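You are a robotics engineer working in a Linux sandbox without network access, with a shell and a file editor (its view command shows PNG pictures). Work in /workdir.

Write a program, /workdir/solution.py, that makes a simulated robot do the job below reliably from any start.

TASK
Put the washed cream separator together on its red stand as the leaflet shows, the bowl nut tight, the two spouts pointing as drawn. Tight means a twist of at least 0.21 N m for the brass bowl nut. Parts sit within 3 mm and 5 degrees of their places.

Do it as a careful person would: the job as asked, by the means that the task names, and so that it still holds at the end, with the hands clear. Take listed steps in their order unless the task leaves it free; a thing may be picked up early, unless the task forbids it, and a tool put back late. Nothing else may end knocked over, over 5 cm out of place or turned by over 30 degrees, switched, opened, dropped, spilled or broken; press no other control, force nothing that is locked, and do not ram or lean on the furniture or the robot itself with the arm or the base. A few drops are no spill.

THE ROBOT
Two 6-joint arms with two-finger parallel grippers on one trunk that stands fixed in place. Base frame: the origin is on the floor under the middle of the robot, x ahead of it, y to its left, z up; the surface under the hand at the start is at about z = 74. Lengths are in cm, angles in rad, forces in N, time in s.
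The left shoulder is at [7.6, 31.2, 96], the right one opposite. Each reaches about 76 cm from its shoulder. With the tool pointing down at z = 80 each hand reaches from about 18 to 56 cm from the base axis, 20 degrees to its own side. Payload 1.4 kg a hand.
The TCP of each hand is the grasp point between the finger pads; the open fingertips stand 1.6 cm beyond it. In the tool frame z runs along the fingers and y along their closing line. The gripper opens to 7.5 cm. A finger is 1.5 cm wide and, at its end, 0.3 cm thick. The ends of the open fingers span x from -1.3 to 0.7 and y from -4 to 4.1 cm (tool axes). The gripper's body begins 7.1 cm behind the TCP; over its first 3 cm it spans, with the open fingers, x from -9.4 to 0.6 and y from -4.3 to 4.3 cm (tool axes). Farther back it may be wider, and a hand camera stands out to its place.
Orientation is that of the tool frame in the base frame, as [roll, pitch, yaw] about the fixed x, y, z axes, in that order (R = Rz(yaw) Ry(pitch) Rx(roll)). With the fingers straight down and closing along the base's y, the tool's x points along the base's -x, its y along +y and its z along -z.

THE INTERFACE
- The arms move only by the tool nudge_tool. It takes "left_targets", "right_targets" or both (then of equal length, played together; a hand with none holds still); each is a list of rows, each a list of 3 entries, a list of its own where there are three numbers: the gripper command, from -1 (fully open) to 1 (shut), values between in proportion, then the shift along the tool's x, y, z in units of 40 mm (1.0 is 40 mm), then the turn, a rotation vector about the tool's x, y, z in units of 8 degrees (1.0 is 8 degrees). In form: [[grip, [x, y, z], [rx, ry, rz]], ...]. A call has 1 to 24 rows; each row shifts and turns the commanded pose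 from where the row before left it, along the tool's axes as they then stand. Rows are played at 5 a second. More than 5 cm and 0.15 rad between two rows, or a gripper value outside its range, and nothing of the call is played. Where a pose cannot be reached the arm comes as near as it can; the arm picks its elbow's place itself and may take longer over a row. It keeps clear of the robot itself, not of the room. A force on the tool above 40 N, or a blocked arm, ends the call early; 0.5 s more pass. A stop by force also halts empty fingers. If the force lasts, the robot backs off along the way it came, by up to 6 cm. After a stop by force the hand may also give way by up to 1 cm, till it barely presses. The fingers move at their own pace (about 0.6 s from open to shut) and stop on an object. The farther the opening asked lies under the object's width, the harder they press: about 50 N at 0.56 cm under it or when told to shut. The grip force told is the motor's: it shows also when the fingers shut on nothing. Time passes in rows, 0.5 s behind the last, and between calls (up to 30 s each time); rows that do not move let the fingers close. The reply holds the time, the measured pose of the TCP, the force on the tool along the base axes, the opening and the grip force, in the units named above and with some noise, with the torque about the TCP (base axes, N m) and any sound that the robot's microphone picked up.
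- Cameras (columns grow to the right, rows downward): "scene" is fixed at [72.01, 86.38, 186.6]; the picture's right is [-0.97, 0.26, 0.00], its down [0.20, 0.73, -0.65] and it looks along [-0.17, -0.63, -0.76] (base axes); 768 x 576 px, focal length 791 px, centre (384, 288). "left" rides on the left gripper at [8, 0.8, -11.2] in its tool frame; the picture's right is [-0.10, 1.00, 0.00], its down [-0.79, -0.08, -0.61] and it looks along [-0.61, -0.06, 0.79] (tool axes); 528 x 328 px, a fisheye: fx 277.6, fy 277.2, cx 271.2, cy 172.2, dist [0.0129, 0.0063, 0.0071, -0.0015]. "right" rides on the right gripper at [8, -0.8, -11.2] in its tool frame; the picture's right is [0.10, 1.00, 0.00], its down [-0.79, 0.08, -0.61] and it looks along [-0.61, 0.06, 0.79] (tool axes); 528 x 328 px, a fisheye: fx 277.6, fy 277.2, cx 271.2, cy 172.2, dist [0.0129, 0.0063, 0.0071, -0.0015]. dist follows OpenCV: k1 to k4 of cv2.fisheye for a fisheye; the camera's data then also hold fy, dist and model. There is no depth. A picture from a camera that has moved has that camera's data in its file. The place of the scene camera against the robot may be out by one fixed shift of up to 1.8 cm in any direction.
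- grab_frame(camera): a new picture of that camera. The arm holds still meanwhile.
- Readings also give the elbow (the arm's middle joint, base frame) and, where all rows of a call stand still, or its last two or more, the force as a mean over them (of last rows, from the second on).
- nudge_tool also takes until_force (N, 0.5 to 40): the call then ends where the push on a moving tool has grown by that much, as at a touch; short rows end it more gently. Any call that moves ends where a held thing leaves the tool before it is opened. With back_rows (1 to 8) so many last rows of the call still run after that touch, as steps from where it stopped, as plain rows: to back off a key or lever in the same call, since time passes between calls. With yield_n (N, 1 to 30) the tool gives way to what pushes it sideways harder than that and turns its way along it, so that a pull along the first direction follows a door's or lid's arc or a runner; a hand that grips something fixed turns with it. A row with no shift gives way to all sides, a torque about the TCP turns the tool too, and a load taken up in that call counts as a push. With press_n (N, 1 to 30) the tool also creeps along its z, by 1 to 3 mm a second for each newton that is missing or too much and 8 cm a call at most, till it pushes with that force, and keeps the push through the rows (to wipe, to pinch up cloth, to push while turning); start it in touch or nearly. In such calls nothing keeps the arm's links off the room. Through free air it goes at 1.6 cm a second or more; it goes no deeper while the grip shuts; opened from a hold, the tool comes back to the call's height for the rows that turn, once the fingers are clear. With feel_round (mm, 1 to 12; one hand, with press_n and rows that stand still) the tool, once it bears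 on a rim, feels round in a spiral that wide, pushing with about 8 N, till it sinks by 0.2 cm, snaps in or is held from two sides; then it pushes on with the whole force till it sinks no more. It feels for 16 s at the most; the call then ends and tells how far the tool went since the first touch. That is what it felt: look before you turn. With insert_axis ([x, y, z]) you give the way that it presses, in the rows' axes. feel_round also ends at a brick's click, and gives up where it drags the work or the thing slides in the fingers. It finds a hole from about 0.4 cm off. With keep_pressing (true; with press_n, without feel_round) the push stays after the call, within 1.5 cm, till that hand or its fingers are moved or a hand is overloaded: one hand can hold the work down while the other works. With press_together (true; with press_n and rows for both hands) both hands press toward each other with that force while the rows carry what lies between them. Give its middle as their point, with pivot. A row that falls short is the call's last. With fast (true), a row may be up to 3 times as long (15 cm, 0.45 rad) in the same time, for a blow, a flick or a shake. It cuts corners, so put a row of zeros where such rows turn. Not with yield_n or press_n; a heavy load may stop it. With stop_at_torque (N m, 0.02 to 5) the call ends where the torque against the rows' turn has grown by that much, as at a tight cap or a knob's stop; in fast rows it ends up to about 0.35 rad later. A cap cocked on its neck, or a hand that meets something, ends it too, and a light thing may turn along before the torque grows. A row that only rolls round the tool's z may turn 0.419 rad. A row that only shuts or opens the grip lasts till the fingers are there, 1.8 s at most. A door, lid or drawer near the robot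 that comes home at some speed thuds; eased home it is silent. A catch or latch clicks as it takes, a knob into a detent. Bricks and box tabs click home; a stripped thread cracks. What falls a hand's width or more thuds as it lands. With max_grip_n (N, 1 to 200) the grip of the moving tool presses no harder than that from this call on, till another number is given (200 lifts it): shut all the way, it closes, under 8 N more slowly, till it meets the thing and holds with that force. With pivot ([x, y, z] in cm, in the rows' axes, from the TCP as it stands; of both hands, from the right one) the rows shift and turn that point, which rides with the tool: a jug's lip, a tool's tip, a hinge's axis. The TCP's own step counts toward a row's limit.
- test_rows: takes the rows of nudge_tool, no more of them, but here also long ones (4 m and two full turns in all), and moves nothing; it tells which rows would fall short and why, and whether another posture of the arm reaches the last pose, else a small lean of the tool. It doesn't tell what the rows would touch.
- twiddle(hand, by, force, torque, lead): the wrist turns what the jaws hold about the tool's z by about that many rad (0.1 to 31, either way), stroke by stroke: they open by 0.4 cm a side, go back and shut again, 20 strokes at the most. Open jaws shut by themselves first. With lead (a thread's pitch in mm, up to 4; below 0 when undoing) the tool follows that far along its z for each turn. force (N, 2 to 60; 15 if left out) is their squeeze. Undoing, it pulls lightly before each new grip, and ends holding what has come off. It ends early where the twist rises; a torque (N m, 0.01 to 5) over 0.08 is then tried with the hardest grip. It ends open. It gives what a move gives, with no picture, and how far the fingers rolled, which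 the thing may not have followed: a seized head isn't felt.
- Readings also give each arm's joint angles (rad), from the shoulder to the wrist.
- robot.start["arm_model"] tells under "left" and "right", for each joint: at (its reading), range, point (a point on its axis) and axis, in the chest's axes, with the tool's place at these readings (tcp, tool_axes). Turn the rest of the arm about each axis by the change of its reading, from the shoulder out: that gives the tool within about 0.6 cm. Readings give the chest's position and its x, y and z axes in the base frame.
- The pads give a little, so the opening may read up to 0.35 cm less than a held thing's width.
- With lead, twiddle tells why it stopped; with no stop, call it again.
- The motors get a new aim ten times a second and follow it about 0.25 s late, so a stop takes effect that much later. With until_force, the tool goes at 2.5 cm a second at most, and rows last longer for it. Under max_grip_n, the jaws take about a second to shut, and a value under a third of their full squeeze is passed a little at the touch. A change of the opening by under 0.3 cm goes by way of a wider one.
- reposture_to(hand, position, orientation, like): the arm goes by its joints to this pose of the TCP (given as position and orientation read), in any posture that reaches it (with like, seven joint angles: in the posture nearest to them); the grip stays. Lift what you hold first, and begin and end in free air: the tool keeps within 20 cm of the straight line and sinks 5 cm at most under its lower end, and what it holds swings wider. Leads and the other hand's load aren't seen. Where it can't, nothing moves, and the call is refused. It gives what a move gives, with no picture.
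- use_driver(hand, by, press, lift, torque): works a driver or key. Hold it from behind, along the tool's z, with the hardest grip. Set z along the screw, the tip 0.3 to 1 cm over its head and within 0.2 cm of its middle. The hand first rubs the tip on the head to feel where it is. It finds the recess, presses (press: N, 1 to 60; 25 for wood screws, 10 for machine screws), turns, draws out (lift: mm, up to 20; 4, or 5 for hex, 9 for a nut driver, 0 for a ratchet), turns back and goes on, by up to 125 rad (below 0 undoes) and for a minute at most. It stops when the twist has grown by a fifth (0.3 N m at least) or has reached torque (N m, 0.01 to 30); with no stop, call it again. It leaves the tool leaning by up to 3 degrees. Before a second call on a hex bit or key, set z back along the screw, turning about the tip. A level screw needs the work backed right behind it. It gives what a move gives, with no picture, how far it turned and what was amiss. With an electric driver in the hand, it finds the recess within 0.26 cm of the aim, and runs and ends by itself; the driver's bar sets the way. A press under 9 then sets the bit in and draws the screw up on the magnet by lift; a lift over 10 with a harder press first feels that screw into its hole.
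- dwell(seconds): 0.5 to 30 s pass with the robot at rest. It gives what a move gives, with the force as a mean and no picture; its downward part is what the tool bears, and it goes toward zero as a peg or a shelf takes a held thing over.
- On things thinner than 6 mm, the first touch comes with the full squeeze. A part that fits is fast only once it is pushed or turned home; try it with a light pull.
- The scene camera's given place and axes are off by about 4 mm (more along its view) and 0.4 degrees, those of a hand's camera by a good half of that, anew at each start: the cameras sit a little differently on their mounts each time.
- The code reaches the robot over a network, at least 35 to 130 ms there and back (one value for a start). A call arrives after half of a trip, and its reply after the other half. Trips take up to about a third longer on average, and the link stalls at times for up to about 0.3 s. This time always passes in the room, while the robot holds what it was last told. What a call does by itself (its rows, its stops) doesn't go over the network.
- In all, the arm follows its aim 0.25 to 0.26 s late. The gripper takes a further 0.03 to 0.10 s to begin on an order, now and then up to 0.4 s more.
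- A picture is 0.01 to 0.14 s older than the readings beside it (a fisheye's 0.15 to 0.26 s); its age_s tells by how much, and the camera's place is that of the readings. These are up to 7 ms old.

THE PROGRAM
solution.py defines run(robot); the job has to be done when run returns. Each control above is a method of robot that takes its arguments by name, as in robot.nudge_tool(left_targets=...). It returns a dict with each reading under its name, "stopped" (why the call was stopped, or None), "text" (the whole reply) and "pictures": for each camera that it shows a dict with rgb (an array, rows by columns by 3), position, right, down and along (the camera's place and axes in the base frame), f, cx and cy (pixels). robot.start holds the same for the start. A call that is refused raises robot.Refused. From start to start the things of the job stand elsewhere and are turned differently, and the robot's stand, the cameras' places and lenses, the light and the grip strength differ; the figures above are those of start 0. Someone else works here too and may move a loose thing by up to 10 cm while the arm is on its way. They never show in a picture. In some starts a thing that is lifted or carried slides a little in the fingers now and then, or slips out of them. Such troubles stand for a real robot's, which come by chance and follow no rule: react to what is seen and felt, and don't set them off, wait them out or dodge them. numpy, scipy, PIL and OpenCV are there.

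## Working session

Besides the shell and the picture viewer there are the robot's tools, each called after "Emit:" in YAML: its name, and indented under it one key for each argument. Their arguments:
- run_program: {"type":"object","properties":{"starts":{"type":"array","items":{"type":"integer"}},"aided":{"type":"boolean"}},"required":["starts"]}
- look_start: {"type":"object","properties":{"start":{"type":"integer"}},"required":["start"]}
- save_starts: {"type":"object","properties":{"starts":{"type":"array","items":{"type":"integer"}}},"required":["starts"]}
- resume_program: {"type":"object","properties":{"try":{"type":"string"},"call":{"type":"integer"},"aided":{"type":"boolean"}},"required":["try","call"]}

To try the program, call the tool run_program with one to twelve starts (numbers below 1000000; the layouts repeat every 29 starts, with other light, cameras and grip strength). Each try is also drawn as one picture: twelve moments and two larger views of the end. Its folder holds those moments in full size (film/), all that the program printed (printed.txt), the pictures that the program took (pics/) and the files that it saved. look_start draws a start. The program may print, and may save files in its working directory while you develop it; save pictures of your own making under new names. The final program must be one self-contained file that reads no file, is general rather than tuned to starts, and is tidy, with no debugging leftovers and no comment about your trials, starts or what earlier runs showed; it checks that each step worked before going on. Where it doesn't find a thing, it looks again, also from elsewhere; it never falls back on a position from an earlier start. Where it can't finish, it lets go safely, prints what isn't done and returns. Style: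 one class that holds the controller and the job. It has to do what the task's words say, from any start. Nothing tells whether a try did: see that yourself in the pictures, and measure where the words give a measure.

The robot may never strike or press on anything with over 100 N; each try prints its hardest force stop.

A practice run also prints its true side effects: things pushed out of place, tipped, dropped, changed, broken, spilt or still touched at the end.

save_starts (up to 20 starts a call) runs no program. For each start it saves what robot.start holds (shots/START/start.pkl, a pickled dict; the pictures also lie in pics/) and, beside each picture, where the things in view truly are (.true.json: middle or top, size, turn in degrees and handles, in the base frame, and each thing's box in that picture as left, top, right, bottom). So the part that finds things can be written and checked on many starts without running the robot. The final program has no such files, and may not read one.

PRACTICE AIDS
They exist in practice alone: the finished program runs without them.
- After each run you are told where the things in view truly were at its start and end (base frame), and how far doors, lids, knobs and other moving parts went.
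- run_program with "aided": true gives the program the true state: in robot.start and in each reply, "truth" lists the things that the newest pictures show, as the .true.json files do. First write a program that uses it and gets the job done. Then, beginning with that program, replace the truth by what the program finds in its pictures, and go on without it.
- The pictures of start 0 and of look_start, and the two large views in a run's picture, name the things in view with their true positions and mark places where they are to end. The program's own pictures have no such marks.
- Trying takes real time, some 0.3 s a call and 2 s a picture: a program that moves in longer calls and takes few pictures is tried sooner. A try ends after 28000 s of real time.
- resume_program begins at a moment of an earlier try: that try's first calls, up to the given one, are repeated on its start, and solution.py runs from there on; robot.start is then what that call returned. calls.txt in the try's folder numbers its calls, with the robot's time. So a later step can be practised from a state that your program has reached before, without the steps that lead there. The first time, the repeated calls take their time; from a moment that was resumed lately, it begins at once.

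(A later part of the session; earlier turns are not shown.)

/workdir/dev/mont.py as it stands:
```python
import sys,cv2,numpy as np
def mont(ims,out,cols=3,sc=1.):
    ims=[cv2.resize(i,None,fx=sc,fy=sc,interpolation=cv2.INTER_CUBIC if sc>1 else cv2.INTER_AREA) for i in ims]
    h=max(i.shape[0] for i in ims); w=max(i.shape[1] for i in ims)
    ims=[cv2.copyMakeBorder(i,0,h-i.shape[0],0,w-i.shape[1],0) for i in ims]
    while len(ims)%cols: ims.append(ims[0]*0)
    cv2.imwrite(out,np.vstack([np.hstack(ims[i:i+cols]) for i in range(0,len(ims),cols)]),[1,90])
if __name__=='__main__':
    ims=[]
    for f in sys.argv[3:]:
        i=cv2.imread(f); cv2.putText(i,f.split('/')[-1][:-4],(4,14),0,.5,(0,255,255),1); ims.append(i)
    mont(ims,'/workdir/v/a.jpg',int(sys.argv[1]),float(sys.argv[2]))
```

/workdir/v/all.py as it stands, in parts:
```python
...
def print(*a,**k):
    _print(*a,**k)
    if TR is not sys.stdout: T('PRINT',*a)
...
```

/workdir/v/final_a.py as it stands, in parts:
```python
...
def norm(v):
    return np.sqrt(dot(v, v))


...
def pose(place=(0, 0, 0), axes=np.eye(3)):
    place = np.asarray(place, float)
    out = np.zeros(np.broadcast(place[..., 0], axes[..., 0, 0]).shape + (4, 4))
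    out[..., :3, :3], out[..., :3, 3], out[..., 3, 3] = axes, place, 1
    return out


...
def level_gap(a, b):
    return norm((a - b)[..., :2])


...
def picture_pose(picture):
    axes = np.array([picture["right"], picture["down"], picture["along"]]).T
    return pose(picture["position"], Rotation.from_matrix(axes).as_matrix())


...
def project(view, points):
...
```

Emit:
run_program:
  starts: [100,101,102,103,104,105,106,107,108,109,110,111]

```text
start 100: the program ran to its end; ended at 1290 s after 841 calls; force stops 0; side effects: none; picture: runs/038_start100/film.png
truly, at the start (base frame, cm): bowl base middle [73.7, 12.0, 78.4], turned -5.0 degrees; black sealing ring middle [43.9, 8.6, 75.6], turned -90.0 degrees; disc holder middle [39.6, -0.8, 76.3], turned -168.0 degrees; silver disc middle [40.9, 44.3, 77.7], turned -83.0 degrees; silver disc middle [42.0, 36.0, 77.7], turned -83.0 degrees; silver disc middle [44.1, 19.3, 77.7], turned -83.0 degrees; silver disc middle [49.2, 45.3, 77.7], turned -83.0 degrees; silver disc middle [50.3, 37.0, 77.7], turned -83.0 degrees; silver disc middle [51.4, 28.7, 77.7], turned -83.0 degrees; brass disc middle [43.0, 27.6, 78.2], turned -83.0 degrees; bowl hood middle [63.5, 21.1, 77.0], turned 167.0 degrees; white milk spout middle [67.7, 40.3, 77.3], turned 129.0 degrees; yellow cream spout middle [43.9, -21.6, 76.0], turned 84.0 degrees; blue float chamber middle [66.0, -9.5, 75.8], turned -90.0 degrees; orange float middle [72.0, 2.0, 75.0], turned 122.0 degrees; milk tank middle [71.5, -25.5, 78.2], turned -90.0 degrees
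truly, at the end (base frame, cm): white milk spout middle [58.2, 10.8, 84.3], turned 88.0 degrees; yellow cream spout middle [58.0, 5.2, 89.0], turned -91.0 degrees; blue float chamber middle [58.0, 8.2, 92.2], turned -74.0 degrees; milk tank middle [58.0, 8.2, 97.6], turned -37.0 degrees; black tank stopper middle [58.0, 8.2, 99.1], turned -93.0 degrees; white mailer left front ear middle [42.0, -60.4, 74.1], turned to -0.0 degrees (shut 90.0, open 0.0); white mailer front wall middle [41.9, -72.0, 74.1], turned to -0.0 degrees (shut 90.0, open 0.0); white mailer left wall top middle [51.5, -54.8, 74.1], turned to 0.0 degrees (shut 90.0, open 0.0); white mailer left inner wall middle [51.5, -50.8, 74.1], turned to 0.0 degrees (shut 90.0, open 0.0); white mailer left outer wall middle [51.5, -58.9, 74.1], turned to -0.0 degrees (shut 90.0, open 0.0); peg board middle [46.7, 32.3, 76.5], turned -83.0 degrees
truly, parts that move: white mailer left front ear turns from 90 (shut) to 0 (open) degrees: -0 at the start, -0 to -0 on the way, -0 at the end; white mailer front wall turns from 90 (shut) to 0 (open) degrees: -0 at the start, -0 to -0 on the way, -0 at the end; white mailer left wall top turns from 90 (shut) to 0 (open) degrees: 0 at the start, 0 to 0 on the way, 0 at the end; white mailer left inner wall turns from 90 (shut) to 0 (open) degrees: 0 at the start, 0 to 0 on the way, 0 at the end; white mailer left outer wall turns from 90 (shut) to 0 (open) degrees: -0 at the start, -0 to -0 on the way, -0 at the end; white mailer left back ear turns from 90 (shut) to 0 (open) degrees: 0 at the start, 0 to 0 on the way, 0 at the end; white mailer left lid wing turns from 90 (shut) to 0 (open) degrees: 0 at the start, 0 to 0 on the way, 0 at the end
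The cream separator is put together.

start 101: the program ran to its end; ended at 1190 s after 738 calls; force stops 0; side effects: none; picture: runs/038_start101/film.png
truly, at the start (base frame, cm): bowl base middle [69.3, 0.4, 78.4], turned -92.0 degrees; black sealing ring middle [35.5, -10.0, 75.6], turned -91.0 degrees; disc holder middle [39.7, -38.9, 76.3], turned -63.0 degrees; silver disc middle [36.2, 24.7, 77.7], turned -88.0 degrees; silver disc middle [36.5, 16.3, 77.7], turned -88.0 degrees; silver disc middle [37.0, -0.5, 77.7], turned -88.0 degrees; silver disc middle [44.6, 25.0, 77.7], turned -88.0 degrees; silver disc middle [44.8, 16.6, 77.7], turned -88.0 degrees; silver disc middle [45.1, 8.2, 77.7], turned -88.0 degrees; brass disc middle [36.7, 7.9, 78.2], turned -88.0 degrees; bowl hood middle [67.5, -10.2, 77.0], turned 158.0 degrees; white milk spout middle [60.4, 18.4, 77.3], turned -102.0 degrees; yellow cream spout middle [43.9, -53.4, 76.0], turned -91.0 degrees; blue float chamber middle [67.2, -27.1, 75.8], turned -141.0 degrees; orange float middle [51.5, -26.7, 75.0], turned 22.0 degrees; milk tank middle [64.9, -45.7, 78.2], turned -91.0 degrees
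truly, at the end (base frame, cm): bowl hood middle [52.9, -12.0, 86.1], turned 119.0 degrees; white milk spout middle [52.9, -9.2, 84.3], turned 91.0 degrees; yellow cream spout middle [52.9, -14.8, 89.0], turned -90.0 degrees; blue float chamber middle [52.9, -11.9, 92.2], turned -101.0 degrees; milk tank middle [53.0, -11.8, 97.6], turned -61.0 degrees; black tank stopper middle [53.0, -11.9, 99.1], turned -68.0 degrees; brass bowl nut middle [52.9, -12.0, 89.7], turned -147.0 degrees; wooden linen tray middle [50.0, 49.0, 75.7], turned -90.0 degrees; white mailer left front ear middle [37.0, -80.4, 74.1], turned to -0.0 degrees (shut 90.0, open 0.0); white mailer left inner wall middle [46.5, -70.8, 74.1], turned to 0.0 degrees (shut 90.0, open 0.0); white mailer left wall top middle [46.5, -74.8, 74.1], turned to 0.0 degrees (shut 90.0, open 0.0)
truly, parts that move: white mailer left inner wall turns from 90 (shut) to 0 (open) degrees: 0 at the start, 0 to 0 on the way, 0 at the end; white mailer left front ear turns from 90 (shut) to 0 (open) degrees: -0 at the start, -0 to -0 on the way, -0 at the end; white mailer left lid wing turns from 90 (shut) to 0 (open) degrees: 0 at the start, 0 to 0 on the way, 0 at the end; white mailer left wall top turns from 90 (shut) to 0 (open) degrees: 0 at the start, 0 to 0 on the way, 0 at the end; white mailer left outer wall turns from 90 (shut) to 0 (open) degrees: -0 at the start, -0 to -0 on the way, -0 at the end; white mailer left back ear turns from 90 (shut) to 0 (open) degrees: 0 at the start, 0 to 0 on the way, 0 at the end
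The cream separator is put together.

start 102: the program ran to its end; ended at 1400 s after 866 calls; force stops 0; side effects: none; picture: runs/038_start102/film.png
truly, at the start (base frame, cm): bowl base middle [65.9, 16.4, 78.4], turned 79.0 degrees; black sealing ring middle [38.8, 3.2, 75.6], turned -92.0 degrees; disc holder middle [38.7, -7.4, 76.3], turned 110.0 degrees; silver disc middle [36.6, 39.9, 77.7], turned -91.0 degrees; silver disc middle [36.4, 31.5, 77.7], turned -91.0 degrees; silver disc middle [36.2, 14.7, 77.7], turned -91.0 degrees; silver disc middle [45.0, 39.8, 77.7], turned -91.0 degrees; silver disc middle [44.8, 31.4, 77.7], turned -91.0 degrees; silver disc middle [44.7, 23.0, 77.7], turned -91.0 degrees; brass disc middle [36.3, 23.1, 78.2], turned -91.0 degrees; bowl hood middle [71.2, 6.1, 77.0], turned -108.0 degrees; white milk spout middle [63.7, 33.2, 77.3], turned 128.0 degrees; yellow cream spout middle [41.7, -29.0, 76.0], turned 56.0 degrees; blue float chamber middle [60.8, -13.1, 75.8], turned 97.0 degrees; orange float middle [48.5, -11.7, 75.0], turned 100.0 degrees; milk tank middle [66.8, -30.5, 78.2], turned -95.0 degrees
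truly, at the end (base frame, cm): white milk spout middle [53.1, 5.8, 84.3], turned 89.0 degrees; yellow cream spout middle [53.1, 0.1, 89.0], turned -91.0 degrees; blue float chamber middle [53.1, 3.0, 92.2], turned 121.0 degrees; milk tank middle [53.0, 2.9, 97.6], turned -77.0 degrees; black tank stopper middle [53.1, 2.9, 99.1], turned -103.0 degrees; white mailer left front ear middle [37.0, -65.4, 74.1], turned to -0.0 degrees (shut 90.0, open 0.0); white mailer left inner wall middle [46.5, -55.8, 74.1], turned to 0.0 degrees (shut 90.0, open 0.0); white mailer left wall top middle [46.5, -59.8, 74.1], turned to 0.0 degrees (shut 90.0, open 0.0); white mailer front wall middle [36.8, -77.0, 74.1], turned to -0.0 degrees (shut 90.0, open 0.0); white mailer left outer wall middle [46.5, -63.9, 74.1], turned to -0.0 degrees (shut 90.0, open 0.0); wooden linen tray middle [50.0, 64.0, 75.7], turned -90.0 degrees; peg board middle [40.6, 27.2, 76.5], turned -91.0 degrees
truly, parts that move: white mailer left front ear turns from 90 (shut) to 0 (open) degrees: -0 at the start, -0 to -0 on the way, -0 at the end; white mailer left inner wall turns from 90 (shut) to 0 (open) degrees: 0 at the start, 0 to 0 on the way, 0 at the end; white mailer left wall top turns from 90 (shut) to 0 (open) degrees: 0 at the start, 0 to 0 on the way, 0 at the end; white mailer front wall turns from 90 (shut) to 0 (open) degrees: -0 at the start, -0 to -0 on the way, -0 at the end; white mailer left outer wall turns from 90 (shut) to 0 (open) degrees: -0 at the start, -0 to -0 on the way, -0 at the end; white mailer left back ear turns from 90 (shut) to 0 (open) degrees: 0 at the start, 0 to 0 on the way, 0 at the end; white mailer left lid wing turns from 90 (shut) to 0 (open) degrees: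 0 at the start, 0 to 0 on the way, 0 at the end; white mailer lid turns from 90 (shut) to 0 (open) degrees: -0 at the start, -0 to -0 on the way, -0 at the end
The cream separator is put together.

start 103: the program ran to its end; ended at 1436 s after 871 calls; force stops 0; side effects: none; picture: runs/038_start103/film.png
truly, at the start (base frame, cm): bowl base middle [56.3, 10.2, 78.4], turned 5.0 degrees; black sealing ring middle [39.0, -3.2, 75.6], turned -90.0 degrees; disc holder middle [42.6, -12.6, 76.3], turned 39.0 degrees; silver disc middle [38.3, 34.6, 77.7], turned -88.0 degrees; silver disc middle [38.5, 26.2, 77.7], turned -88.0 degrees; silver disc middle [39.0, 9.4, 77.7], turned -88.0 degrees; silver disc middle [46.7, 34.9, 77.7], turned -88.0 degrees; silver disc middle [46.9, 26.5, 77.7], turned -88.0 degrees; silver disc middle [47.2, 18.1, 77.7], turned -88.0 degrees; brass disc middle [38.8, 17.8, 78.2], turned -88.0 degrees; bowl hood middle [70.3, 10.4, 77.0], turned -29.0 degrees; white milk spout middle [65.0, 29.3, 77.3], turned -38.0 degrees; yellow cream spout middle [38.1, -36.0, 76.0], turned 3.0 degrees; blue float chamber middle [68.8, -17.2, 75.8], turned 114.0 degrees; orange float middle [66.1, -0.9, 75.0], turned -90.0 degrees; milk tank middle [73.7, -41.8, 78.2], turned 97.0 degrees
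truly, at the end (base frame, cm): white milk spout middle [52.9, 0.8, 84.3], turned 92.0 degrees; yellow cream spout middle [53.2, -4.8, 89.0], turned -88.0 degrees; blue float chamber middle [53.2, -2.0, 92.2], turned 124.0 degrees; milk tank middle [53.2, -2.0, 97.6], turned 170.0 degrees; black tank stopper middle [53.2, -2.0, 99.1], turned -94.0 degrees; white mailer left front ear middle [37.0, -70.4, 74.1], turned to -0.0 degrees (shut 90.0, open 0.0); white mailer left inner wall middle [46.5, -60.8, 74.1], turned to 0.0 degrees (shut 90.0, open 0.0); white mailer left wall top middle [46.5, -64.8, 74.1], turned to 0.0 degrees (shut 90.0, open 0.0); white mailer left outer wall middle [46.5, -68.9, 74.1], turned to -0.0 degrees (shut 90.0, open 0.0); wooden linen tray middle [50.0, 59.0, 75.7], turned -90.0 degrees; white mailer front wall middle [36.8, -82.0, 74.1], turned to -0.0 degrees (shut 90.0, open 0.0)
truly, parts that move: white mailer left lid wing turns from 90 (shut) to 0 (open) degrees: 0 at the start, 0 to 0 on the way, 0 at the end; white mailer left back ear turns from 90 (shut) to 0 (open) degrees: 0 at the start, 0 to 0 on the way, 0 at the end; white mailer left outer wall turns from 90 (shut) to 0 (open) degrees: -0 at the start, -0 to -0 on the way, -0 at the end; white mailer lid turns from 90 (shut) to 0 (open) degrees: -0 at the start, -0 to -0 on the way, -0 at the end; white mailer tuck flap turns from 90 (shut) to 0 (open) degrees: -0 at the start, -0 to -0 on the way, -0 at the end; white mailer back wall turns from 90 (shut) to 0 (open) degrees: -0 at the start, -0 to -0 on the way, -0 at the end; white mailer left inner wall turns from 90 (shut) to 0 (open) degrees: 0 at the start, 0 to 0 on the way, 0 at the end; white mailer left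 wall top turns from 90 (shut) to 0 (open) degrees: 0 at the start, 0 to 0 on the way, 0 at the end
The cream separator is put together.

start 104: the program ran to its end; ended at 1218 s after 734 calls; force stops 0; side effects: none; picture: runs/038_start104/film.png
truly, at the start (base frame, cm): bowl base middle [54.1, 20.3, 78.4], turned -175.0 degrees; black sealing ring middle [34.6, 6.3, 75.6], turned -89.0 degrees; disc holder middle [35.8, -9.3, 76.3], turned -31.0 degrees; silver disc middle [36.2, 41.5, 77.7], turned -89.0 degrees; silver disc middle [36.3, 33.1, 77.7], turned -89.0 degrees; silver disc middle [36.5, 16.3, 77.7], turned -89.0 degrees; silver disc middle [44.6, 41.5, 77.7], turned -89.0 degrees; silver disc middle [44.7, 33.1, 77.7], turned -89.0 degrees; silver disc middle [44.8, 24.7, 77.7], turned -89.0 degrees; brass disc middle [36.4, 24.7, 78.2], turned -89.0 degrees; bowl hood middle [64.8, 15.3, 77.0], turned -23.0 degrees; white milk spout middle [62.1, 36.5, 77.3], turned -117.0 degrees; yellow cream spout middle [43.5, -39.9, 76.0], turned -85.0 degrees; blue float chamber middle [68.5, 2.7, 75.8], turned 86.0 degrees; orange float middle [57.7, -16.1, 75.0], turned -49.0 degrees; milk tank middle [82.3, -32.8, 78.2], turned 151.0 degrees
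truly, at the end (base frame, cm): white milk spout middle [53.0, 5.8, 84.3], turned 89.0 degrees; yellow cream spout middle [53.0, 0.0, 89.0], turned -90.0 degrees; blue float chamber middle [53.2, 2.9, 92.2], turned 77.0 degrees; milk tank middle [53.1, 2.9, 97.6], turned -126.0 degrees; black tank stopper middle [53.2, 2.9, 99.1], turned -99.0 degrees; white mailer left front ear middle [37.0, -65.4, 74.1], turned to -0.0 degrees (shut 90.0, open 0.0); white mailer left inner wall middle [46.5, -55.8, 74.1], turned to 0.0 degrees (shut 90.0, open 0.0); white mailer left wall top middle [46.5, -59.8, 74.1], turned to 0.0 degrees (shut 90.0, open 0.0); white mailer front wall middle [36.8, -77.0, 74.1], turned to -0.0 degrees (shut 90.0, open 0.0); wooden linen tray middle [50.0, 64.0, 75.7], turned -90.0 degrees; white mailer left outer wall middle [46.5, -63.9, 74.1], turned to -0.0 degrees (shut 90.0, open 0.0); peg board middle [40.5, 28.9, 76.5], turned -89.0 degrees
truly, parts that move: white mailer left inner wall turns from 90 (shut) to 0 (open) degrees: 0 at the start, 0 to 0 on the way, 0 at the end; white mailer left wall top turns from 90 (shut) to 0 (open) degrees: 0 at the start, 0 to 0 on the way, 0 at the end; white mailer left outer wall turns from 90 (shut) to 0 (open) degrees: -0 at the start, -0 to -0 on the way, -0 at the end; white mailer left back ear turns from 90 (shut) to 0 (open) degrees: 0 at the start, 0 to 0 on the way, 0 at the end; white mailer left lid wing turns from 90 (shut) to 0 (open) degrees: 0 at the start, 0 to 0 on the way, 0 at the end; white mailer left front ear turns from 90 (shut) to 0 (open) degrees: -0 at the start, -0 to -0 on the way, -0 at the end; white mailer front wall turns from 90 (shut) to 0 (open) degrees: -0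 at the start, -0 to -0 on the way, -0 at the end; white mailer tuck flap turns from 90 (shut) to 0 (open) degrees: -0 at the start, -0 to -0 on the way, -0 at the end
Trying again: the right arm stopped on its way.
The cream separator is put together.

start 105: the program ran to its end; ended at 607 s after 384 calls; force stops 0; side effects: none; picture: runs/038_start105/film.png
truly, at the start (base frame, cm): bowl base middle [57.7, -36.1, 78.4], turned -136.0 degrees; black sealing ring middle [33.3, -29.5, 75.6], turned -128.0 degrees; disc holder middle [54.8, -46.9, 76.3], turned 150.0 degrees; silver disc middle [56.3, 0.1, 77.7], turned -131.0 degrees; silver disc middle [50.8, -6.2, 77.7], turned -131.0 degrees; silver disc middle [39.8, -18.9, 77.7], turned -131.0 degrees; silver disc middle [62.6, -5.4, 77.7], turned -131.0 degrees; silver disc middle [57.1, -11.7, 77.7], turned -131.0 degrees; silver disc middle [51.6, -18.1, 77.7], turned -131.0 degrees; brass disc middle [45.3, -12.6, 78.2], turned -131.0 degrees; bowl hood middle [66.9, -41.1, 77.0], turned -59.0 degrees; white milk spout middle [78.9, -34.4, 77.3], turned 138.0 degrees; yellow cream spout middle [18.1, -49.7, 76.0], turned -52.0 degrees; blue float chamber middle [42.7, -60.3, 75.8], turned -77.0 degrees; orange float middle [27.2, -39.4, 75.0], turned -66.0 degrees; milk tank middle [29.0, -72.1, 78.2], turned -135.0 degrees
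truly, at the end (base frame, cm): bowl base middle [43.2, -38.9, 86.2], turned -151.0 degrees; black sealing ring middle [43.2, -39.0, 82.8], turned -106.0 degrees; bowl hood middle [43.2, -39.0, 86.1], turned -65.0 degrees; white milk spout middle [78.9, -34.4, 77.3], turned 138.0 degrees; yellow cream spout middle [18.1, -49.7, 76.0], turned -52.0 degrees; blue float chamber middle [42.7, -60.3, 75.8], turned -77.0 degrees; orange float middle [27.2, -39.4, 75.0], turned -66.0 degrees; milk tank middle [29.0, -72.1, 78.2], turned -135.0 degrees; black tank stopper middle [46.1, -24.4, 80.1], turned -131.0 degrees; brass bowl nut middle [43.2, -38.9, 90.6], turned 55.0 degrees; blue cold pack middle [12.4, -75.3, 74.8], turned -51.0 degrees; ring rest middle [33.3, -29.5, 74.7], turned -128.0 degrees; white mailer left inner wall middle [-3.0, -75.9, 74.1], turned to 0.0 degrees (shut 90.0, open 0.0); white mailer left wall top middle [-5.9, -78.7, 74.1], turned to 0.0 degrees (shut 90.0, open 0.0); green sample flask middle [12.2, -89.0, 74.9], turned -127.0 degrees
truly, parts that move: white mailer left inner wall turns from 90 (shut) to 0 (open) degrees: 0 at the start, 0 to 0 on the way, 0 at the end; white mailer left wall top turns from 90 (shut) to 0 (open) degrees: 0 at the start, 0 to 0 on the way, 0 at the end
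Trying again: the fingers missed the bowl's flange.
Trying again: the fingers missed the bowl's flange.
Trying again: the fingers missed the bowl's flange.
Stopped: the bowl nut could not be tightened. Not done: nut, white spout, yellow spout, chamber, float, tank, plug.

start 106: the program ran to its end; ended at 1219 s after 709 calls; force stops 0; side effects: none; picture: runs/038_start106/film.png
truly, at the start (base frame, cm): bowl base middle [73.4, 29.1, 78.4], turned -1.0 degrees; black sealing ring middle [39.0, 3.3, 75.6], turned -74.0 degrees; disc holder middle [34.6, -6.6, 76.3], turned -74.0 degrees; silver disc middle [37.3, 40.6, 77.7], turned -90.0 degrees; silver disc middle [37.3, 32.2, 77.7], turned -90.0 degrees; silver disc middle [37.3, 15.4, 77.7], turned -90.0 degrees; silver disc middle [45.7, 40.6, 77.7], turned -90.0 degrees; silver disc middle [45.7, 32.2, 77.7], turned -90.0 degrees; silver disc middle [45.7, 23.8, 77.7], turned -90.0 degrees; brass disc middle [37.3, 23.8, 78.2], turned -90.0 degrees; bowl hood middle [64.4, 12.1, 77.0], turned -46.0 degrees; white milk spout middle [58.6, 36.8, 77.3], turned 89.0 degrees; yellow cream spout middle [39.8, -29.9, 76.0], turned -41.0 degrees; blue float chamber middle [67.7, -13.1, 75.8], turned -164.0 degrees; orange float middle [45.8, -12.4, 75.0], turned 92.0 degrees; milk tank middle [74.2, -32.9, 78.2], turned -6.0 degrees
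truly, at the end (base frame, cm): white milk spout middle [53.1, 5.8, 84.3], turned 89.0 degrees; yellow cream spout middle [53.0, 0.0, 89.0], turned -92.0 degrees; blue float chamber middle [53.1, 2.8, 92.2], turned -161.0 degrees; milk tank middle [53.1, 2.8, 97.6], turned 52.0 degrees; black tank stopper middle [53.1, 2.8, 99.1], turned -99.0 degrees; white mailer left front ear middle [37.0, -65.4, 74.1], turned to -0.0 degrees (shut 90.0, open 0.0); white mailer left inner wall middle [46.5, -55.8, 74.1], turned to 0.0 degrees (shut 90.0, open 0.0); white mailer left wall top middle [46.5, -59.8, 74.1], turned to 0.0 degrees (shut 90.0, open 0.0); white mailer front wall middle [36.8, -77.0, 74.1], turned to -0.0 degrees (shut 90.0, open 0.0); white mailer left outer wall middle [46.5, -63.9, 74.1], turned to -0.0 degrees (shut 90.0, open 0.0); wooden linen tray middle [50.0, 64.0, 75.7], turned -90.0 degrees; peg board middle [41.5, 28.0, 76.5], turned -90.0 degrees
truly, parts that move: white mailer left front ear turns from 90 (shut) to 0 (open) degrees: -0 at the start, -0 to -0 on the way, -0 at the end; white mailer left inner wall turns from 90 (shut) to 0 (open) degrees: 0 at the start, 0 to 0 on the way, 0 at the end; white mailer left wall top turns from 90 (shut) to 0 (open) degrees: 0 at the start, 0 to 0 on the way, 0 at the end; white mailer front wall turns from 90 (shut) to 0 (open) degrees: -0 at the start, -0 to -0 on the way, -0 at the end; white mailer left outer wall turns from 90 (shut) to 0 (open) degrees: -0 at the start, -0 to -0 on the way, -0 at the end; white mailer left lid wing turns from 90 (shut) to 0 (open) degrees: 0 at the start, 0 to 0 on the way, 0 at the end; white mailer left back ear turns from 90 (shut) to 0 (open) degrees: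 0 at the start, 0 to 0 on the way, 0 at the end; white mailer tuck flap turns from 90 (shut) to 0 (open) degrees: -0 at the start, -0 to -0 on the way, -0 at the end
The cream separator is put together.

start 107: the program ran to its end; ended at 1286 s after 757 calls; force stops 0; side effects: none; picture: runs/038_start107/film.png
truly, at the start (base frame, cm): bowl base middle [52.8, 16.1, 78.4], turned -102.0 degrees; black sealing ring middle [30.7, -1.0, 75.6], turned -98.0 degrees; disc holder middle [45.5, -17.7, 76.3], turned -9.0 degrees; silver disc middle [32.7, 41.0, 77.7], turned -90.0 degrees; silver disc middle [32.7, 32.6, 77.7], turned -90.0 degrees; silver disc middle [32.8, 15.8, 77.7], turned -90.0 degrees; silver disc middle [41.1, 41.0, 77.7], turned -90.0 degrees; silver disc middle [41.1, 32.6, 77.7], turned -90.0 degrees; silver disc middle [41.1, 24.2, 77.7], turned -90.0 degrees; brass disc middle [32.7, 24.2, 78.2], turned -90.0 degrees; bowl hood middle [65.0, 9.7, 77.0], turned 57.0 degrees; white milk spout middle [57.7, 31.1, 77.3], turned 83.0 degrees; yellow cream spout middle [35.0, -38.3, 76.0], turned 116.0 degrees; blue float chamber middle [61.4, -11.2, 75.8], turned 162.0 degrees; orange float middle [58.0, 0.7, 75.0], turned 84.0 degrees; milk tank middle [77.8, -32.7, 78.2], turned -44.0 degrees
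truly, at the end (base frame, cm): white milk spout middle [48.0, 5.7, 84.3], turned 89.0 degrees; yellow cream spout middle [48.1, 0.1, 89.0], turned -91.0 degrees; blue float chamber middle [48.1, 2.9, 92.2], turned -178.0 degrees; milk tank middle [48.0, 2.9, 97.6], turned 25.0 degrees; black tank stopper middle [48.0, 2.9, 99.1], turned -106.0 degrees; white mailer left front ear middle [32.0, -65.4, 74.1], turned to -0.0 degrees (shut 90.0, open 0.0); white mailer left inner wall middle [41.5, -55.8, 74.1], turned to 0.0 degrees (shut 90.0, open 0.0); white mailer left wall top middle [41.5, -59.8, 74.1], turned to 0.0 degrees (shut 90.0, open 0.0); white mailer left outer wall middle [41.5, -63.9, 74.1], turned to -0.0 degrees (shut 90.0, open 0.0); wooden linen tray middle [45.0, 64.0, 75.7], turned -90.0 degrees; white mailer front wall middle [31.9, -77.0, 74.1], turned to -0.0 degrees (shut 90.0, open 0.0); peg board middle [36.9, 28.4, 76.5], turned -90.0 degrees; white mailer middle [41.5, -77.0, 74.1], turned -90.0 degrees; blue cold pack middle [52.0, -44.5, 74.8], turned -6.0 degrees; white mailer left back ear middle [51.0, -65.4, 74.1], turned to 0.0 degrees (shut 90.0, open 0.0)
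truly, parts that move: white mailer left front ear turns from 90 (shut) to 0 (open) degrees: -0 at the start, -0 to -0 on the way, -0 at the end; white mailer left inner wall turns from 90 (shut) to 0 (open) degrees: 0 at the start, 0 to 0 on the way, 0 at the end; white mailer left wall top turns from 90 (shut) to 0 (open) degrees: 0 at the start, 0 to 0 on the way, 0 at the end; white mailer left outer wall turns from 90 (shut) to 0 (open) degrees: -0 at the start, -0 to -0 on the way, -0 at the end; white mailer front wall turns from 90 (shut) to 0 (open) degrees: -0 at the start, -0 to -0 on the way, -0 at the end; white mailer left back ear turns from 90 (shut) to 0 (open) degrees: 0 at the start, 0 to 0 on the way, 0 at the end; white mailer left lid wing turns from 90 (shut) to 0 (open) degrees: 0 at the start, 0 to 0 on the way, 0 at the end; white mailer tuck flap turns from 90 (shut) to 0 (open) degrees: -0 at the start, -0 to -0 on the way, -0 at the end
The cream separator is put together.

start 108: the program ran to its end; ended at 1410 s after 884 calls; force stops 0; side effects: none; picture: runs/038_start108/film.png
truly, at the start (base frame, cm): bowl base middle [68.5, 24.9, 78.4], turned -81.0 degrees; black sealing ring middle [37.0, 6.6, 75.6], turned -69.0 degrees; disc holder middle [34.7, -8.0, 76.3], turned -129.0 degrees; silver disc middle [34.7, 45.7, 77.7], turned -88.0 degrees; silver disc middle [35.0, 37.3, 77.7], turned -88.0 degrees; silver disc middle [35.7, 20.5, 77.7], turned -88.0 degrees; silver disc middle [43.1, 46.1, 77.7], turned -88.0 degrees; silver disc middle [43.4, 37.7, 77.7], turned -88.0 degrees; silver disc middle [43.8, 29.3, 77.7], turned -88.0 degrees; brass disc middle [35.4, 28.9, 78.2], turned -88.0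 degrees; bowl hood middle [70.0, 4.5, 77.0], turned -75.0 degrees; white milk spout middle [60.1, 41.7, 77.3], turned -152.0 degrees; yellow cream spout middle [40.4, -34.2, 76.0], turned -90.0 degrees; blue float chamber middle [65.1, -8.5, 75.8], turned 0.0 degrees; orange float middle [59.4, 19.3, 75.0], turned 165.0 degrees; milk tank middle [58.7, -24.8, 78.2], turned -93.0 degrees
truly, at the end (base frame, cm): white milk spout middle [53.0, 10.8, 84.3], turned 90.0 degrees; yellow cream spout middle [52.8, 5.2, 89.0], turned -92.0 degrees; blue float chamber middle [53.0, 8.0, 92.2], turned 62.0 degrees; milk tank middle [53.1, 7.9, 97.6], turned -44.0 degrees; black tank stopper middle [53.1, 7.9, 99.1], turned -104.0 degrees; white mailer left front ear middle [37.0, -60.4, 74.1], turned to -0.0 degrees (shut 90.0, open 0.0); white mailer front wall middle [36.9, -72.0, 74.1], turned to -0.0 degrees (shut 90.0, open 0.0); peg board middle [39.4, 33.3, 76.5], turned -88.0 degrees; white mailer left wall top middle [46.5, -54.8, 74.1], turned to 0.0 degrees (shut 90.0, open 0.0); white mailer left inner wall middle [46.5, -50.8, 74.1], turned to 0.0 degrees (shut 90.0, open 0.0); white mailer left outer wall middle [46.5, -58.9, 74.1], turned to -0.0 degrees (shut 90.0, open 0.0); white mailer middle [46.5, -72.0, 74.1], turned -90.0 degrees; wooden linen tray middle [50.0, 69.0, 75.7], turned -90.0 degrees; white mailer right front ear middle [37.0, -83.7, 74.1], turned to -0.0 degrees (shut 90.0, open 0.0)
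truly, parts that move: white mailer left front ear turns from 90 (shut) to 0 (open) degrees: -0 at the start, -0 to -0 on the way, -0 at the end; white mailer front wall turns from 90 (shut) to 0 (open) degrees: -0 at the start, -0 to -0 on the way, -0 at the end; white mailer left wall top turns from 90 (shut) to 0 (open) degrees: 0 at the start, 0 to 0 on the way, 0 at the end; white mailer left inner wall turns from 90 (shut) to 0 (open) degrees: 0 at the start, 0 to 0 on the way, 0 at the end; white mailer left outer wall turns from 90 (shut) to 0 (open) degrees: -0 at the start, -0 to -0 on the way, -0 at the end; white mailer left back ear turns from 90 (shut) to 0 (open) degrees: 0 at the start, 0 to 0 on the way, 0 at the end; white mailer left lid wing turns from 90 (shut) to 0 (open) degrees: 0 at the start, 0 to 0 on the way, 0 at the end; white mailer right front ear turns from 90 (shut) to 0 (open) degrees: -0 at the start, -0 to -0 on the way, -0 at the end
The cream separator is put together.

start 109: the program ran to its end; ended at 1319 s after 787 calls; force stops 0; side effects: none; picture: runs/038_start109/film.png
truly, at the start (base frame, cm): bowl base middle [64.7, -11.1, 78.4], turned 97.0 degrees; black sealing ring middle [30.2, -12.0, 75.6], turned -83.0 degrees; disc holder middle [41.6, -22.6, 76.3], turned -87.0 degrees; silver disc middle [30.0, 30.2, 77.7], turned -83.0 degrees; silver disc middle [31.0, 21.8, 77.7], turned -83.0 degrees; silver disc middle [33.0, 5.2, 77.7], turned -83.0 degrees; silver disc middle [38.3, 31.2, 77.7], turned -83.0 degrees; silver disc middle [39.3, 22.9, 77.7], turned -83.0 degrees; silver disc middle [40.3, 14.5, 77.7], turned -83.0 degrees; brass disc middle [32.0, 13.5, 78.2], turned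 -83.0 degrees; bowl hood middle [56.4, 10.8, 77.0], turned 98.0 degrees; white milk spout middle [59.0, 23.4, 77.3], turned -9.0 degrees; yellow cream spout middle [46.6, -41.8, 76.0], turned -174.0 degrees; blue float chamber middle [59.2, -23.3, 75.8], turned -91.0 degrees; orange float middle [31.4, -23.6, 75.0], turned 107.0 degrees; milk tank middle [68.6, -39.9, 78.2], turned -89.0 degrees
truly, at the end (base frame, cm): white milk spout middle [47.9, -4.1, 84.3], turned 91.0 degrees; yellow cream spout middle [47.9, -9.7, 89.0], turned -90.0 degrees; blue float chamber middle [47.9, -6.9, 92.2], turned -71.0 degrees; milk tank middle [48.0, -7.0, 97.6], turned -28.0 degrees; black tank stopper middle [48.1, -7.0, 99.1], turned -92.0 degrees; wooden linen tray middle [45.0, 54.0, 75.7], turned -90.0 degrees; white mailer left front ear middle [32.0, -75.4, 74.1], turned to -0.0 degrees (shut 90.0, open 0.0); white mailer left inner wall middle [41.5, -65.8, 74.1], turned to 0.0 degrees (shut 90.0, open 0.0); white mailer left wall top middle [41.5, -69.8, 74.1], turned to 0.0 degrees (shut 90.0, open 0.0); white mailer left outer wall middle [41.5, -73.9, 74.1], turned to -0.0 degrees (shut 90.0, open 0.0); blue cold pack middle [52.0, -54.5, 74.8], turned -6.0 degrees; white mailer front wall middle [31.8, -87.0, 74.1], turned to -0.0 degrees (shut 90.0, open 0.0)
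truly, parts that move: white mailer left front ear turns from 90 (shut) to 0 (open) degrees: -0 at the start, -0 to -0 on the way, -0 at the end; white mailer left inner wall turns from 90 (shut) to 0 (open) degrees: 0 at the start, 0 to 0 on the way, 0 at the end; white mailer left wall top turns from 90 (shut) to 0 (open) degrees: 0 at the start, 0 to 0 on the way, 0 at the end; white mailer left outer wall turns from 90 (shut) to 0 (open) degrees: -0 at the start, -0 to -0 on the way, -0 at the end; white mailer left back ear turns from 90 (shut) to 0 (open) degrees: 0 at the start, 0 to 0 on the way, 0 at the end; white mailer front wall turns from 90 (shut) to 0 (open) degrees: -0 at the start, -0 to -0 on the way, -0 at the end; white mailer left lid wing turns from 90 (shut) to 0 (open) degrees: 0 at the start, 0 to 0 on the way, 0 at the end; white mailer lid turns from 90 (shut) to 0 (open) degrees: -0 at the start, -0 to -0 on the way, -0 at the end
The cream separator is put together.

start 110: the program ran to its end; ended at 1175 s after 700 calls; force stops 0; side effects: none; picture: runs/038_start110/film.png
truly, at the start (base frame, cm): bowl base middle [49.2, 10.1, 78.4], turned 75.0 degrees; black sealing ring middle [32.4, -0.1, 75.6], turned -98.0 degrees; disc holder middle [58.4, -7.4, 76.3], turned 59.0 degrees; silver disc middle [30.5, 34.8, 77.7], turned -88.0 degrees; silver disc middle [30.8, 26.4, 77.7], turned -88.0 degrees; silver disc middle [31.4, 9.7, 77.7], turned -88.0 degrees; silver disc middle [38.9, 35.1, 77.7], turned -88.0 degrees; silver disc middle [39.2, 26.7, 77.7], turned -88.0 degrees; silver disc middle [39.5, 18.3, 77.7], turned -88.0 degrees; brass disc middle [31.1, 18.1, 78.2], turned -88.0 degrees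; bowl hood middle [60.1, 10.9, 77.0], turned 74.0 degrees; white milk spout middle [56.5, 28.3, 77.3], turned 77.0 degrees; yellow cream spout middle [38.2, -31.1, 76.0], turned -100.0 degrees; blue float chamber middle [58.0, -19.2, 75.8], turned -92.0 degrees; orange float middle [42.5, -14.4, 75.0], turned 33.0 degrees; milk tank middle [76.4, -32.8, 78.2], turned -160.0 degrees
truly, at the end (base frame, cm): bowl base middle [48.0, -2.0, 86.2], turned 57.0 degrees; bowl hood middle [48.0, -1.9, 86.1], turned 57.0 degrees; white milk spout middle [48.0, 0.7, 84.3], turned 90.0 degrees; yellow cream spout middle [48.0, -4.9, 89.0], turned -90.0 degrees; blue float chamber middle [48.1, -2.0, 92.2], turned -67.0 degrees; orange float middle [48.2, -1.9, 92.4], turned 48.0 degrees; milk tank middle [48.2, -2.1, 97.6], turned -155.0 degrees; black tank stopper middle [48.2, -2.0, 99.1], turned -92.0 degrees; brass bowl nut middle [48.0, -2.0, 89.7], turned -74.0 degrees; white mailer left front ear middle [32.0, -70.4, 74.1], turned to -0.0 degrees (shut 90.0, open 0.0); white mailer left inner wall middle [41.5, -60.8, 74.1], turned to 0.0 degrees (shut 90.0, open 0.0); white mailer left wall top middle [41.5, -64.8, 74.1], turned to 0.0 degrees (shut 90.0, open 0.0); wooden linen tray middle [45.0, 59.0, 75.7], turned -90.0 degrees; white mailer left outer wall middle [41.5, -68.9, 74.1], turned to -0.0 degrees (shut 90.0, open 0.0); white mailer front wall middle [31.8, -82.0, 74.1], turned to -0.0 degrees (shut 90.0, open 0.0); blue cold pack middle [52.0, -49.5, 74.8], turned -6.0 degrees
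truly, parts that move: white mailer left front ear turns from 90 (shut) to 0 (open) degrees: -0 at the start, -0 to -0 on the way, -0 at the end; white mailer left inner wall turns from 90 (shut) to 0 (open) degrees: 0 at the start, 0 to 0 on the way, 0 at the end; white mailer left wall top turns from 90 (shut) to 0 (open) degrees: 0 at the start, 0 to 0 on the way, 0 at the end; white mailer left outer wall turns from 90 (shut) to 0 (open) degrees: -0 at the start, -0 to -0 on the way, -0 at the end; white mailer front wall turns from 90 (shut) to 0 (open) degrees: -0 at the start, -0 to -0 on the way, -0 at the end
The cream separator is put together.

start 111: the program ran to its end; ended at 1241 s after 806 calls; force stops 0; side effects: none; picture: runs/038_start111/film.png
truly, at the start (base frame, cm): bowl base middle [58.4, 20.8, 78.4], turned 94.0 degrees; black sealing ring middle [39.9, 4.3, 75.6], turned -83.0 degrees; disc holder middle [43.3, -6.2, 76.3], turned 43.0 degrees; silver disc middle [37.6, 40.5, 77.7], turned -87.0 degrees; silver disc middle [38.1, 32.1, 77.7], turned -87.0 degrees; silver disc middle [39.0, 15.3, 77.7], turned -87.0 degrees; silver disc middle [46.0, 40.9, 77.7], turned -87.0 degrees; silver disc middle [46.4, 32.5, 77.7], turned -87.0 degrees; silver disc middle [46.9, 24.1, 77.7], turned -87.0 degrees; brass disc middle [38.5, 23.7, 78.2], turned -87.0 degrees; bowl hood middle [68.6, 16.3, 77.0], turned 109.0 degrees; white milk spout middle [70.4, 36.8, 77.3], turned 36.0 degrees; yellow cream spout middle [50.1, -20.5, 76.0], turned -13.0 degrees; blue float chamber middle [67.8, -2.0, 75.8], turned 89.0 degrees; orange float middle [31.0, -8.5, 75.0], turned 110.0 degrees; milk tank middle [74.0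, -31.0, 78.2], turned 6.0 degrees
truly, at the end (base frame, cm): white milk spout middle [53.1, 5.9, 84.3], turned 91.0 degrees; yellow cream spout middle [53.1, 0.1, 89.0], turned -91.0 degrees; blue float chamber middle [53.2, 2.9, 92.2], turned 113.0 degrees; milk tank middle [53.2, 2.9, 97.6], turned 59.0 degrees; black tank stopper middle [53.2, 2.8, 99.1], turned -97.0 degrees; white mailer left front ear middle [37.0, -65.4, 74.1], turned to -0.0 degrees (shut 90.0, open 0.0); white mailer left inner wall middle [46.5, -55.8, 74.1], turned to 0.0 degrees (shut 90.0, open 0.0); white mailer left wall top middle [46.5, -59.8, 74.1], turned to 0.0 degrees (shut 90.0, open 0.0); white mailer front wall middle [36.8, -77.0, 74.1], turned to -0.0 degrees (shut 90.0, open 0.0); white mailer left outer wall middle [46.5, -63.9, 74.1], turned to -0.0 degrees (shut 90.0, open 0.0); wooden linen tray middle [50.0, 64.0, 75.7], turned -90.0 degrees; peg board middle [42.5, 28.1, 76.5], turned -87.0 degrees
truly, parts that move: white mailer left front ear turns from 90 (shut) to 0 (open) degrees: -0 at the start, -0 to -0 on the way, -0 at the end; white mailer left inner wall turns from 90 (shut) to 0 (open) degrees: 0 at the start, 0 to 0 on the way, 0 at the end; white mailer left wall top turns from 90 (shut) to 0 (open) degrees: 0 at the start, 0 to 0 on the way, 0 at the end; white mailer front wall turns from 90 (shut) to 0 (open) degrees: -0 at the start, -0 to -0 on the way, -0 at the end; white mailer left outer wall turns from 90 (shut) to 0 (open) degrees: -0 at the start, -0 to -0 on the way, -0 at the end; white mailer left back ear turns from 90 (shut) to 0 (open) degrees: 0 at the start, 0 to 0 on the way, 0 at the end; white mailer left lid wing turns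 from 90 (shut) to 0 (open) degrees: 0 at the start, 0 to 0 on the way, 0 at the end; white mailer lid turns from 90 (shut) to 0 (open) degrees: -0 at the start, -0 to -0 on the way, -0 at the end
The cream separator is put together.
```

```bash
cd /workdir/runs/038_start105; ls . film; ls pics | tail -12; cat pics/$(ls pics | grep json | tail -1) | head -c 900; tail -50 calls.txt | tr '\n' ';'
```

```text
.:
calls.txt
film
film.png
pics
printed.txt
solution.py

film:
00_0s.png
01_31s.png
02_57s.png
03_75s.png
04_98s.png
05_146s.png
06_191s.png
07_268s.png
08_333s.png
09_467s.png
10_546s.png
11_607s.png
395_left.json
395_left.png
397_left.json
397_left.png
408_left.json
408_left.png
411_left.json
411_left.png
413_left.json
413_left.png
425_left.json
425_left.png
{"position": [32.6, -20.47, 79.1], "right": [0.8654, 0.4953, 0.076], "down": [-0.277, 0.3466, 0.8962], "along": [0.4175, -0.7965, 0.4371], "f": 277.6, "cx": 271.2, "cy": 172.2, "fy": 277.2, "dist": [0.0129, 0.0063, 0.0071, -0.0015], "model": "fisheye", "age_s": 0.203}335 523.2 s nudge_tool;336 527.2 s nudge_tool;337 532.8 s nudge_tool;338 537.6 s nudge_tool;339 537.6 s grab_frame;340 539.8 s nudge_tool;341 539.9 s grab_frame;342 541.0 s nudge_tool;343 543.2 s nudge_tool;344 544.4 s nudge_tool;345 545.6 s nudge_tool;346 547.0 s nudge_tool;347 548.4 s nudge_tool;348 549.7 s nudge_tool;349 550.7 s nudge_tool;350 553.7 s nudge_tool;351 553.8 s grab_frame;352 556.2 s nudge_tool;353 556.3 s grab_frame;354 558.4 s nudge_tool;355 558.5 s grab_frame;356 559.8 s nudge_tool;357 562.1 s nudge_tool;358 563.2 s nudge_tool;359 564.4 s nudge_tool;360 565.2 s nudge_tool;361 566.6 s nudge_tool;362 568.5 s nudge_tool;363 569.7 s nudge_tool;364 570.7 s nudge_tool;365 573.7 s nudge_tool;366 573.7 s grab_frame;367 576.1 s nudge_tool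;368 576.1 s grab_frame;369 578.3 s nudge_tool;370 578.4 s grab_frame;371 579.7 s nudge_tool;372 580.7 s nudge_tool;373 583.0 s nudge_tool;374 584.0 s nudge_tool;375 585.1 s nudge_tool;376 586.8 s nudge_tool;377 588.4 s nudge_tool;378 589.8 s nudge_tool;379 591.1 s nudge_tool;380 593.4 s nudge_tool;381 596.6 s nudge_tool;382 596.6 s grab_frame;383 602.6 s nudge_tool;384 607.2 s nudge_tool;
```

View /workdir/runs/038_start111/film.png

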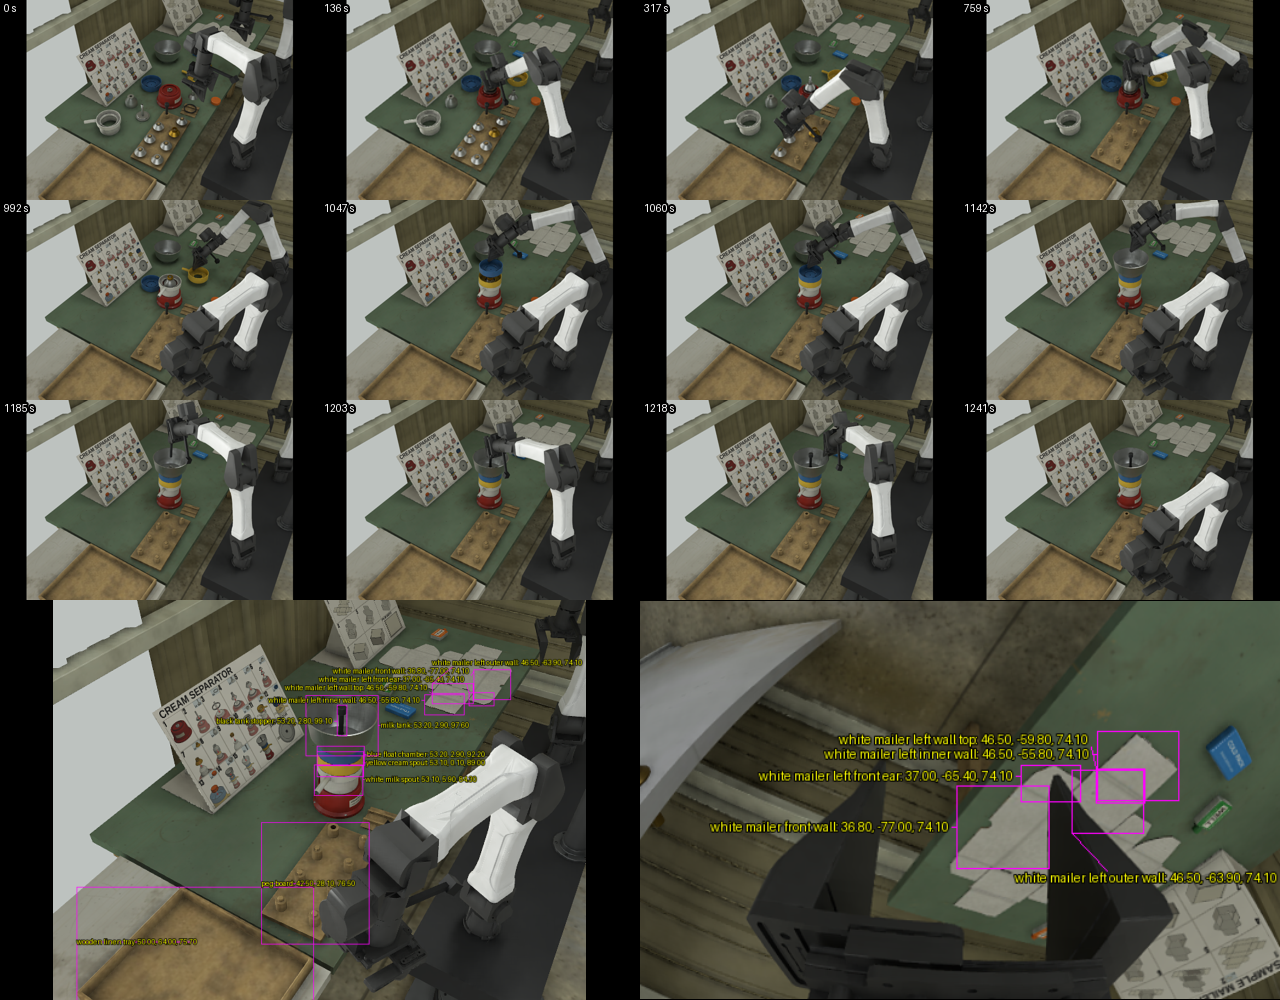

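```bash
cd /workdir/dev; cat > hid.py <<'E'
from lib import *
def stand_of(n):
    import re
    return np.array({13:(58,8),14:(53,-12),15:(53,3),16:(53,-2),17:(53,3),18:(43.1,-38.9),19:(53,3),20:(48,3),21:(53,8),22:(48,-7),23:(48,-2),24:(53,3)}.get(n%29) or json.load(open('stands.json'))[str(n%29)])
def visits(d):
    n=int(d.split('start')[1]); s=np.r_[stand_of(n),86]; V=[]; last=None
    for f in sorted(glob.glob(d+'/pics/*_[lr]*.json'),key=lambda f:int(os.path.basename(f).split('_')[0])):
        if 'true' in f: continue
        j=json.load(open(f)); p=np.array(j['position']); a=np.array(j['along']); hand=f.split('_')[-1]
        near=level_gap(p+13.5*a,s)<(7.5 if p[2]>95 else 14) and norm(p-s)<36
        if near:
            if last!=hand: V.append([])
            V[-1].append((f,j))
        last=hand if near else None
    return s,V
def crop(f,j,c,r=5.5,S=150):
    v=Record(pose=picture_pose(j),fisheye=j['dist'],focal=np.array([j['f'],j['fy']]),centre=np.array([j['cx'],j['cy']]))
    u=project(v,c[None])[0]; k=S/(2*r*j['f']/norm(c-v.pose[:3,3]))
    im=cv2.imread(f[:-4]+'png'); im=(255*(im/255.)**.7).astype(np.uint8)
    return cv2.warpAffine(im,np.array([[k,0,S/2-k*u[0]],[0,k,S/2-k*u[1]]]),(S,S),flags=cv2.INTER_CUBIC)
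if __name__=='__main__':
  rows=[]
  for d in sorted(glob.glob(f'../runs/{sys.argv[1]}_*')):
    s,V=visits(d); num=lambda v:int(os.path.basename(v[-1][0]).split('_')[0]); N=[num(v) for v in V]; g=int(np.argmax(np.diff(N)))+1
    print(d,len(V),g,N)
    if len(V)<g+5: continue
    def orange(v):
        im=crop(*v[-1],np.r_[s[:2],93],3).astype(int); return ((im[...,2]>1.35*im[...,1])&(im[...,1]>1.15*im[...,0])).mean()
    fl=max(V[g+3:g+8],key=orange)
    def brass(v):
        im=crop(*v[-1],np.r_[s[:2],87],2).astype(int); return ((im[...,2]>1.5*im[...,0])&(im[...,1]>1.3*im[...,0])).mean()
    br=max(V[8:g-2],key=brass)
    r=[crop(*V[1][-1],np.r_[s[:2],83]),crop(*br[-1],np.r_[s[:2],86]),crop(*V[g][-1],np.r_[s[:2],86.5]),crop(*fl[-1],np.r_[s[:2],92],6.5)]
    cv2.putText(r[0],d[-3:],(2,14),0,.5,(0,255,255)); rows.append(np.hstack(r))
  if len(rows)%2: rows.append(0*rows[0])
  cv2.imwrite('../v/hid.png',np.vstack([np.hstack(rows[i:i+2]) for i in range(0,len(rows),2)]))
E
python hid.py 038
```

```text
../runs/038_start100 21 15 [52, 87, 115, 144, 175, 207, 237, 262, 289, 322, 350, 375, 394, 402, 411, 569, 600, 641, 673, 733, 878]
../runs/038_start101 20 13 [56, 90, 118, 150, 182, 217, 251, 279, 309, 363, 385, 393, 403, 527, 587, 620, 656, 688, 711, 774]
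../runs/038_start102 23 13 [67, 111, 144, 181, 215, 248, 281, 312, 346, 373, 396, 426, 435, 603, 633, 682, 724, 761, 770, 802, 833, 878, 904]
../runs/038_start103 22 15 [42, 85, 132, 158, 187, 220, 250, 283, 307, 334, 363, 392, 414, 422, 432, 614, 652, 686, 725, 761, 785, 910]
../runs/038_start104 19 13 [48, 80, 104, 139, 166, 202, 228, 255, 280, 302, 324, 349, 359, 532, 573, 611, 653, 684, 766]
../runs/038_start105 13 12 [54, 92, 117, 150, 183, 214, 241, 273, 303, 326, 352, 375, 425]
../runs/038_start106 19 13 [63, 93, 120, 154, 179, 211, 245, 272, 301, 354, 376, 385, 396, 554, 588, 628, 661, 686, 750]
../runs/038_start107 21 14 [43, 83, 158, 181, 209, 239, 270, 300, 332, 360, 387, 409, 434, 445, 591, 601, 617, 660, 691, 726, 799]
../runs/038_start108 19 12 [60, 127, 159, 189, 218, 255, 286, 313, 346, 369, 425, 438, 630, 665, 702, 737, 754, 795, 889]
../runs/038_start109 21 14 [54, 91, 120, 151, 180, 214, 244, 276, 308, 335, 367, 393, 400, 412, 574, 603, 628, 668, 703, 733, 811]
../runs/038_start110 17 12 [56, 137, 172, 209, 240, 272, 306, 335, 367, 400, 430, 440, 539, 576, 617, 678, 740]
../runs/038_start111 19 12 [63, 128, 162, 189, 222, 251, 286, 316, 345, 373, 403, 414, 606, 646, 688, 721, 746, 845, 852]
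```

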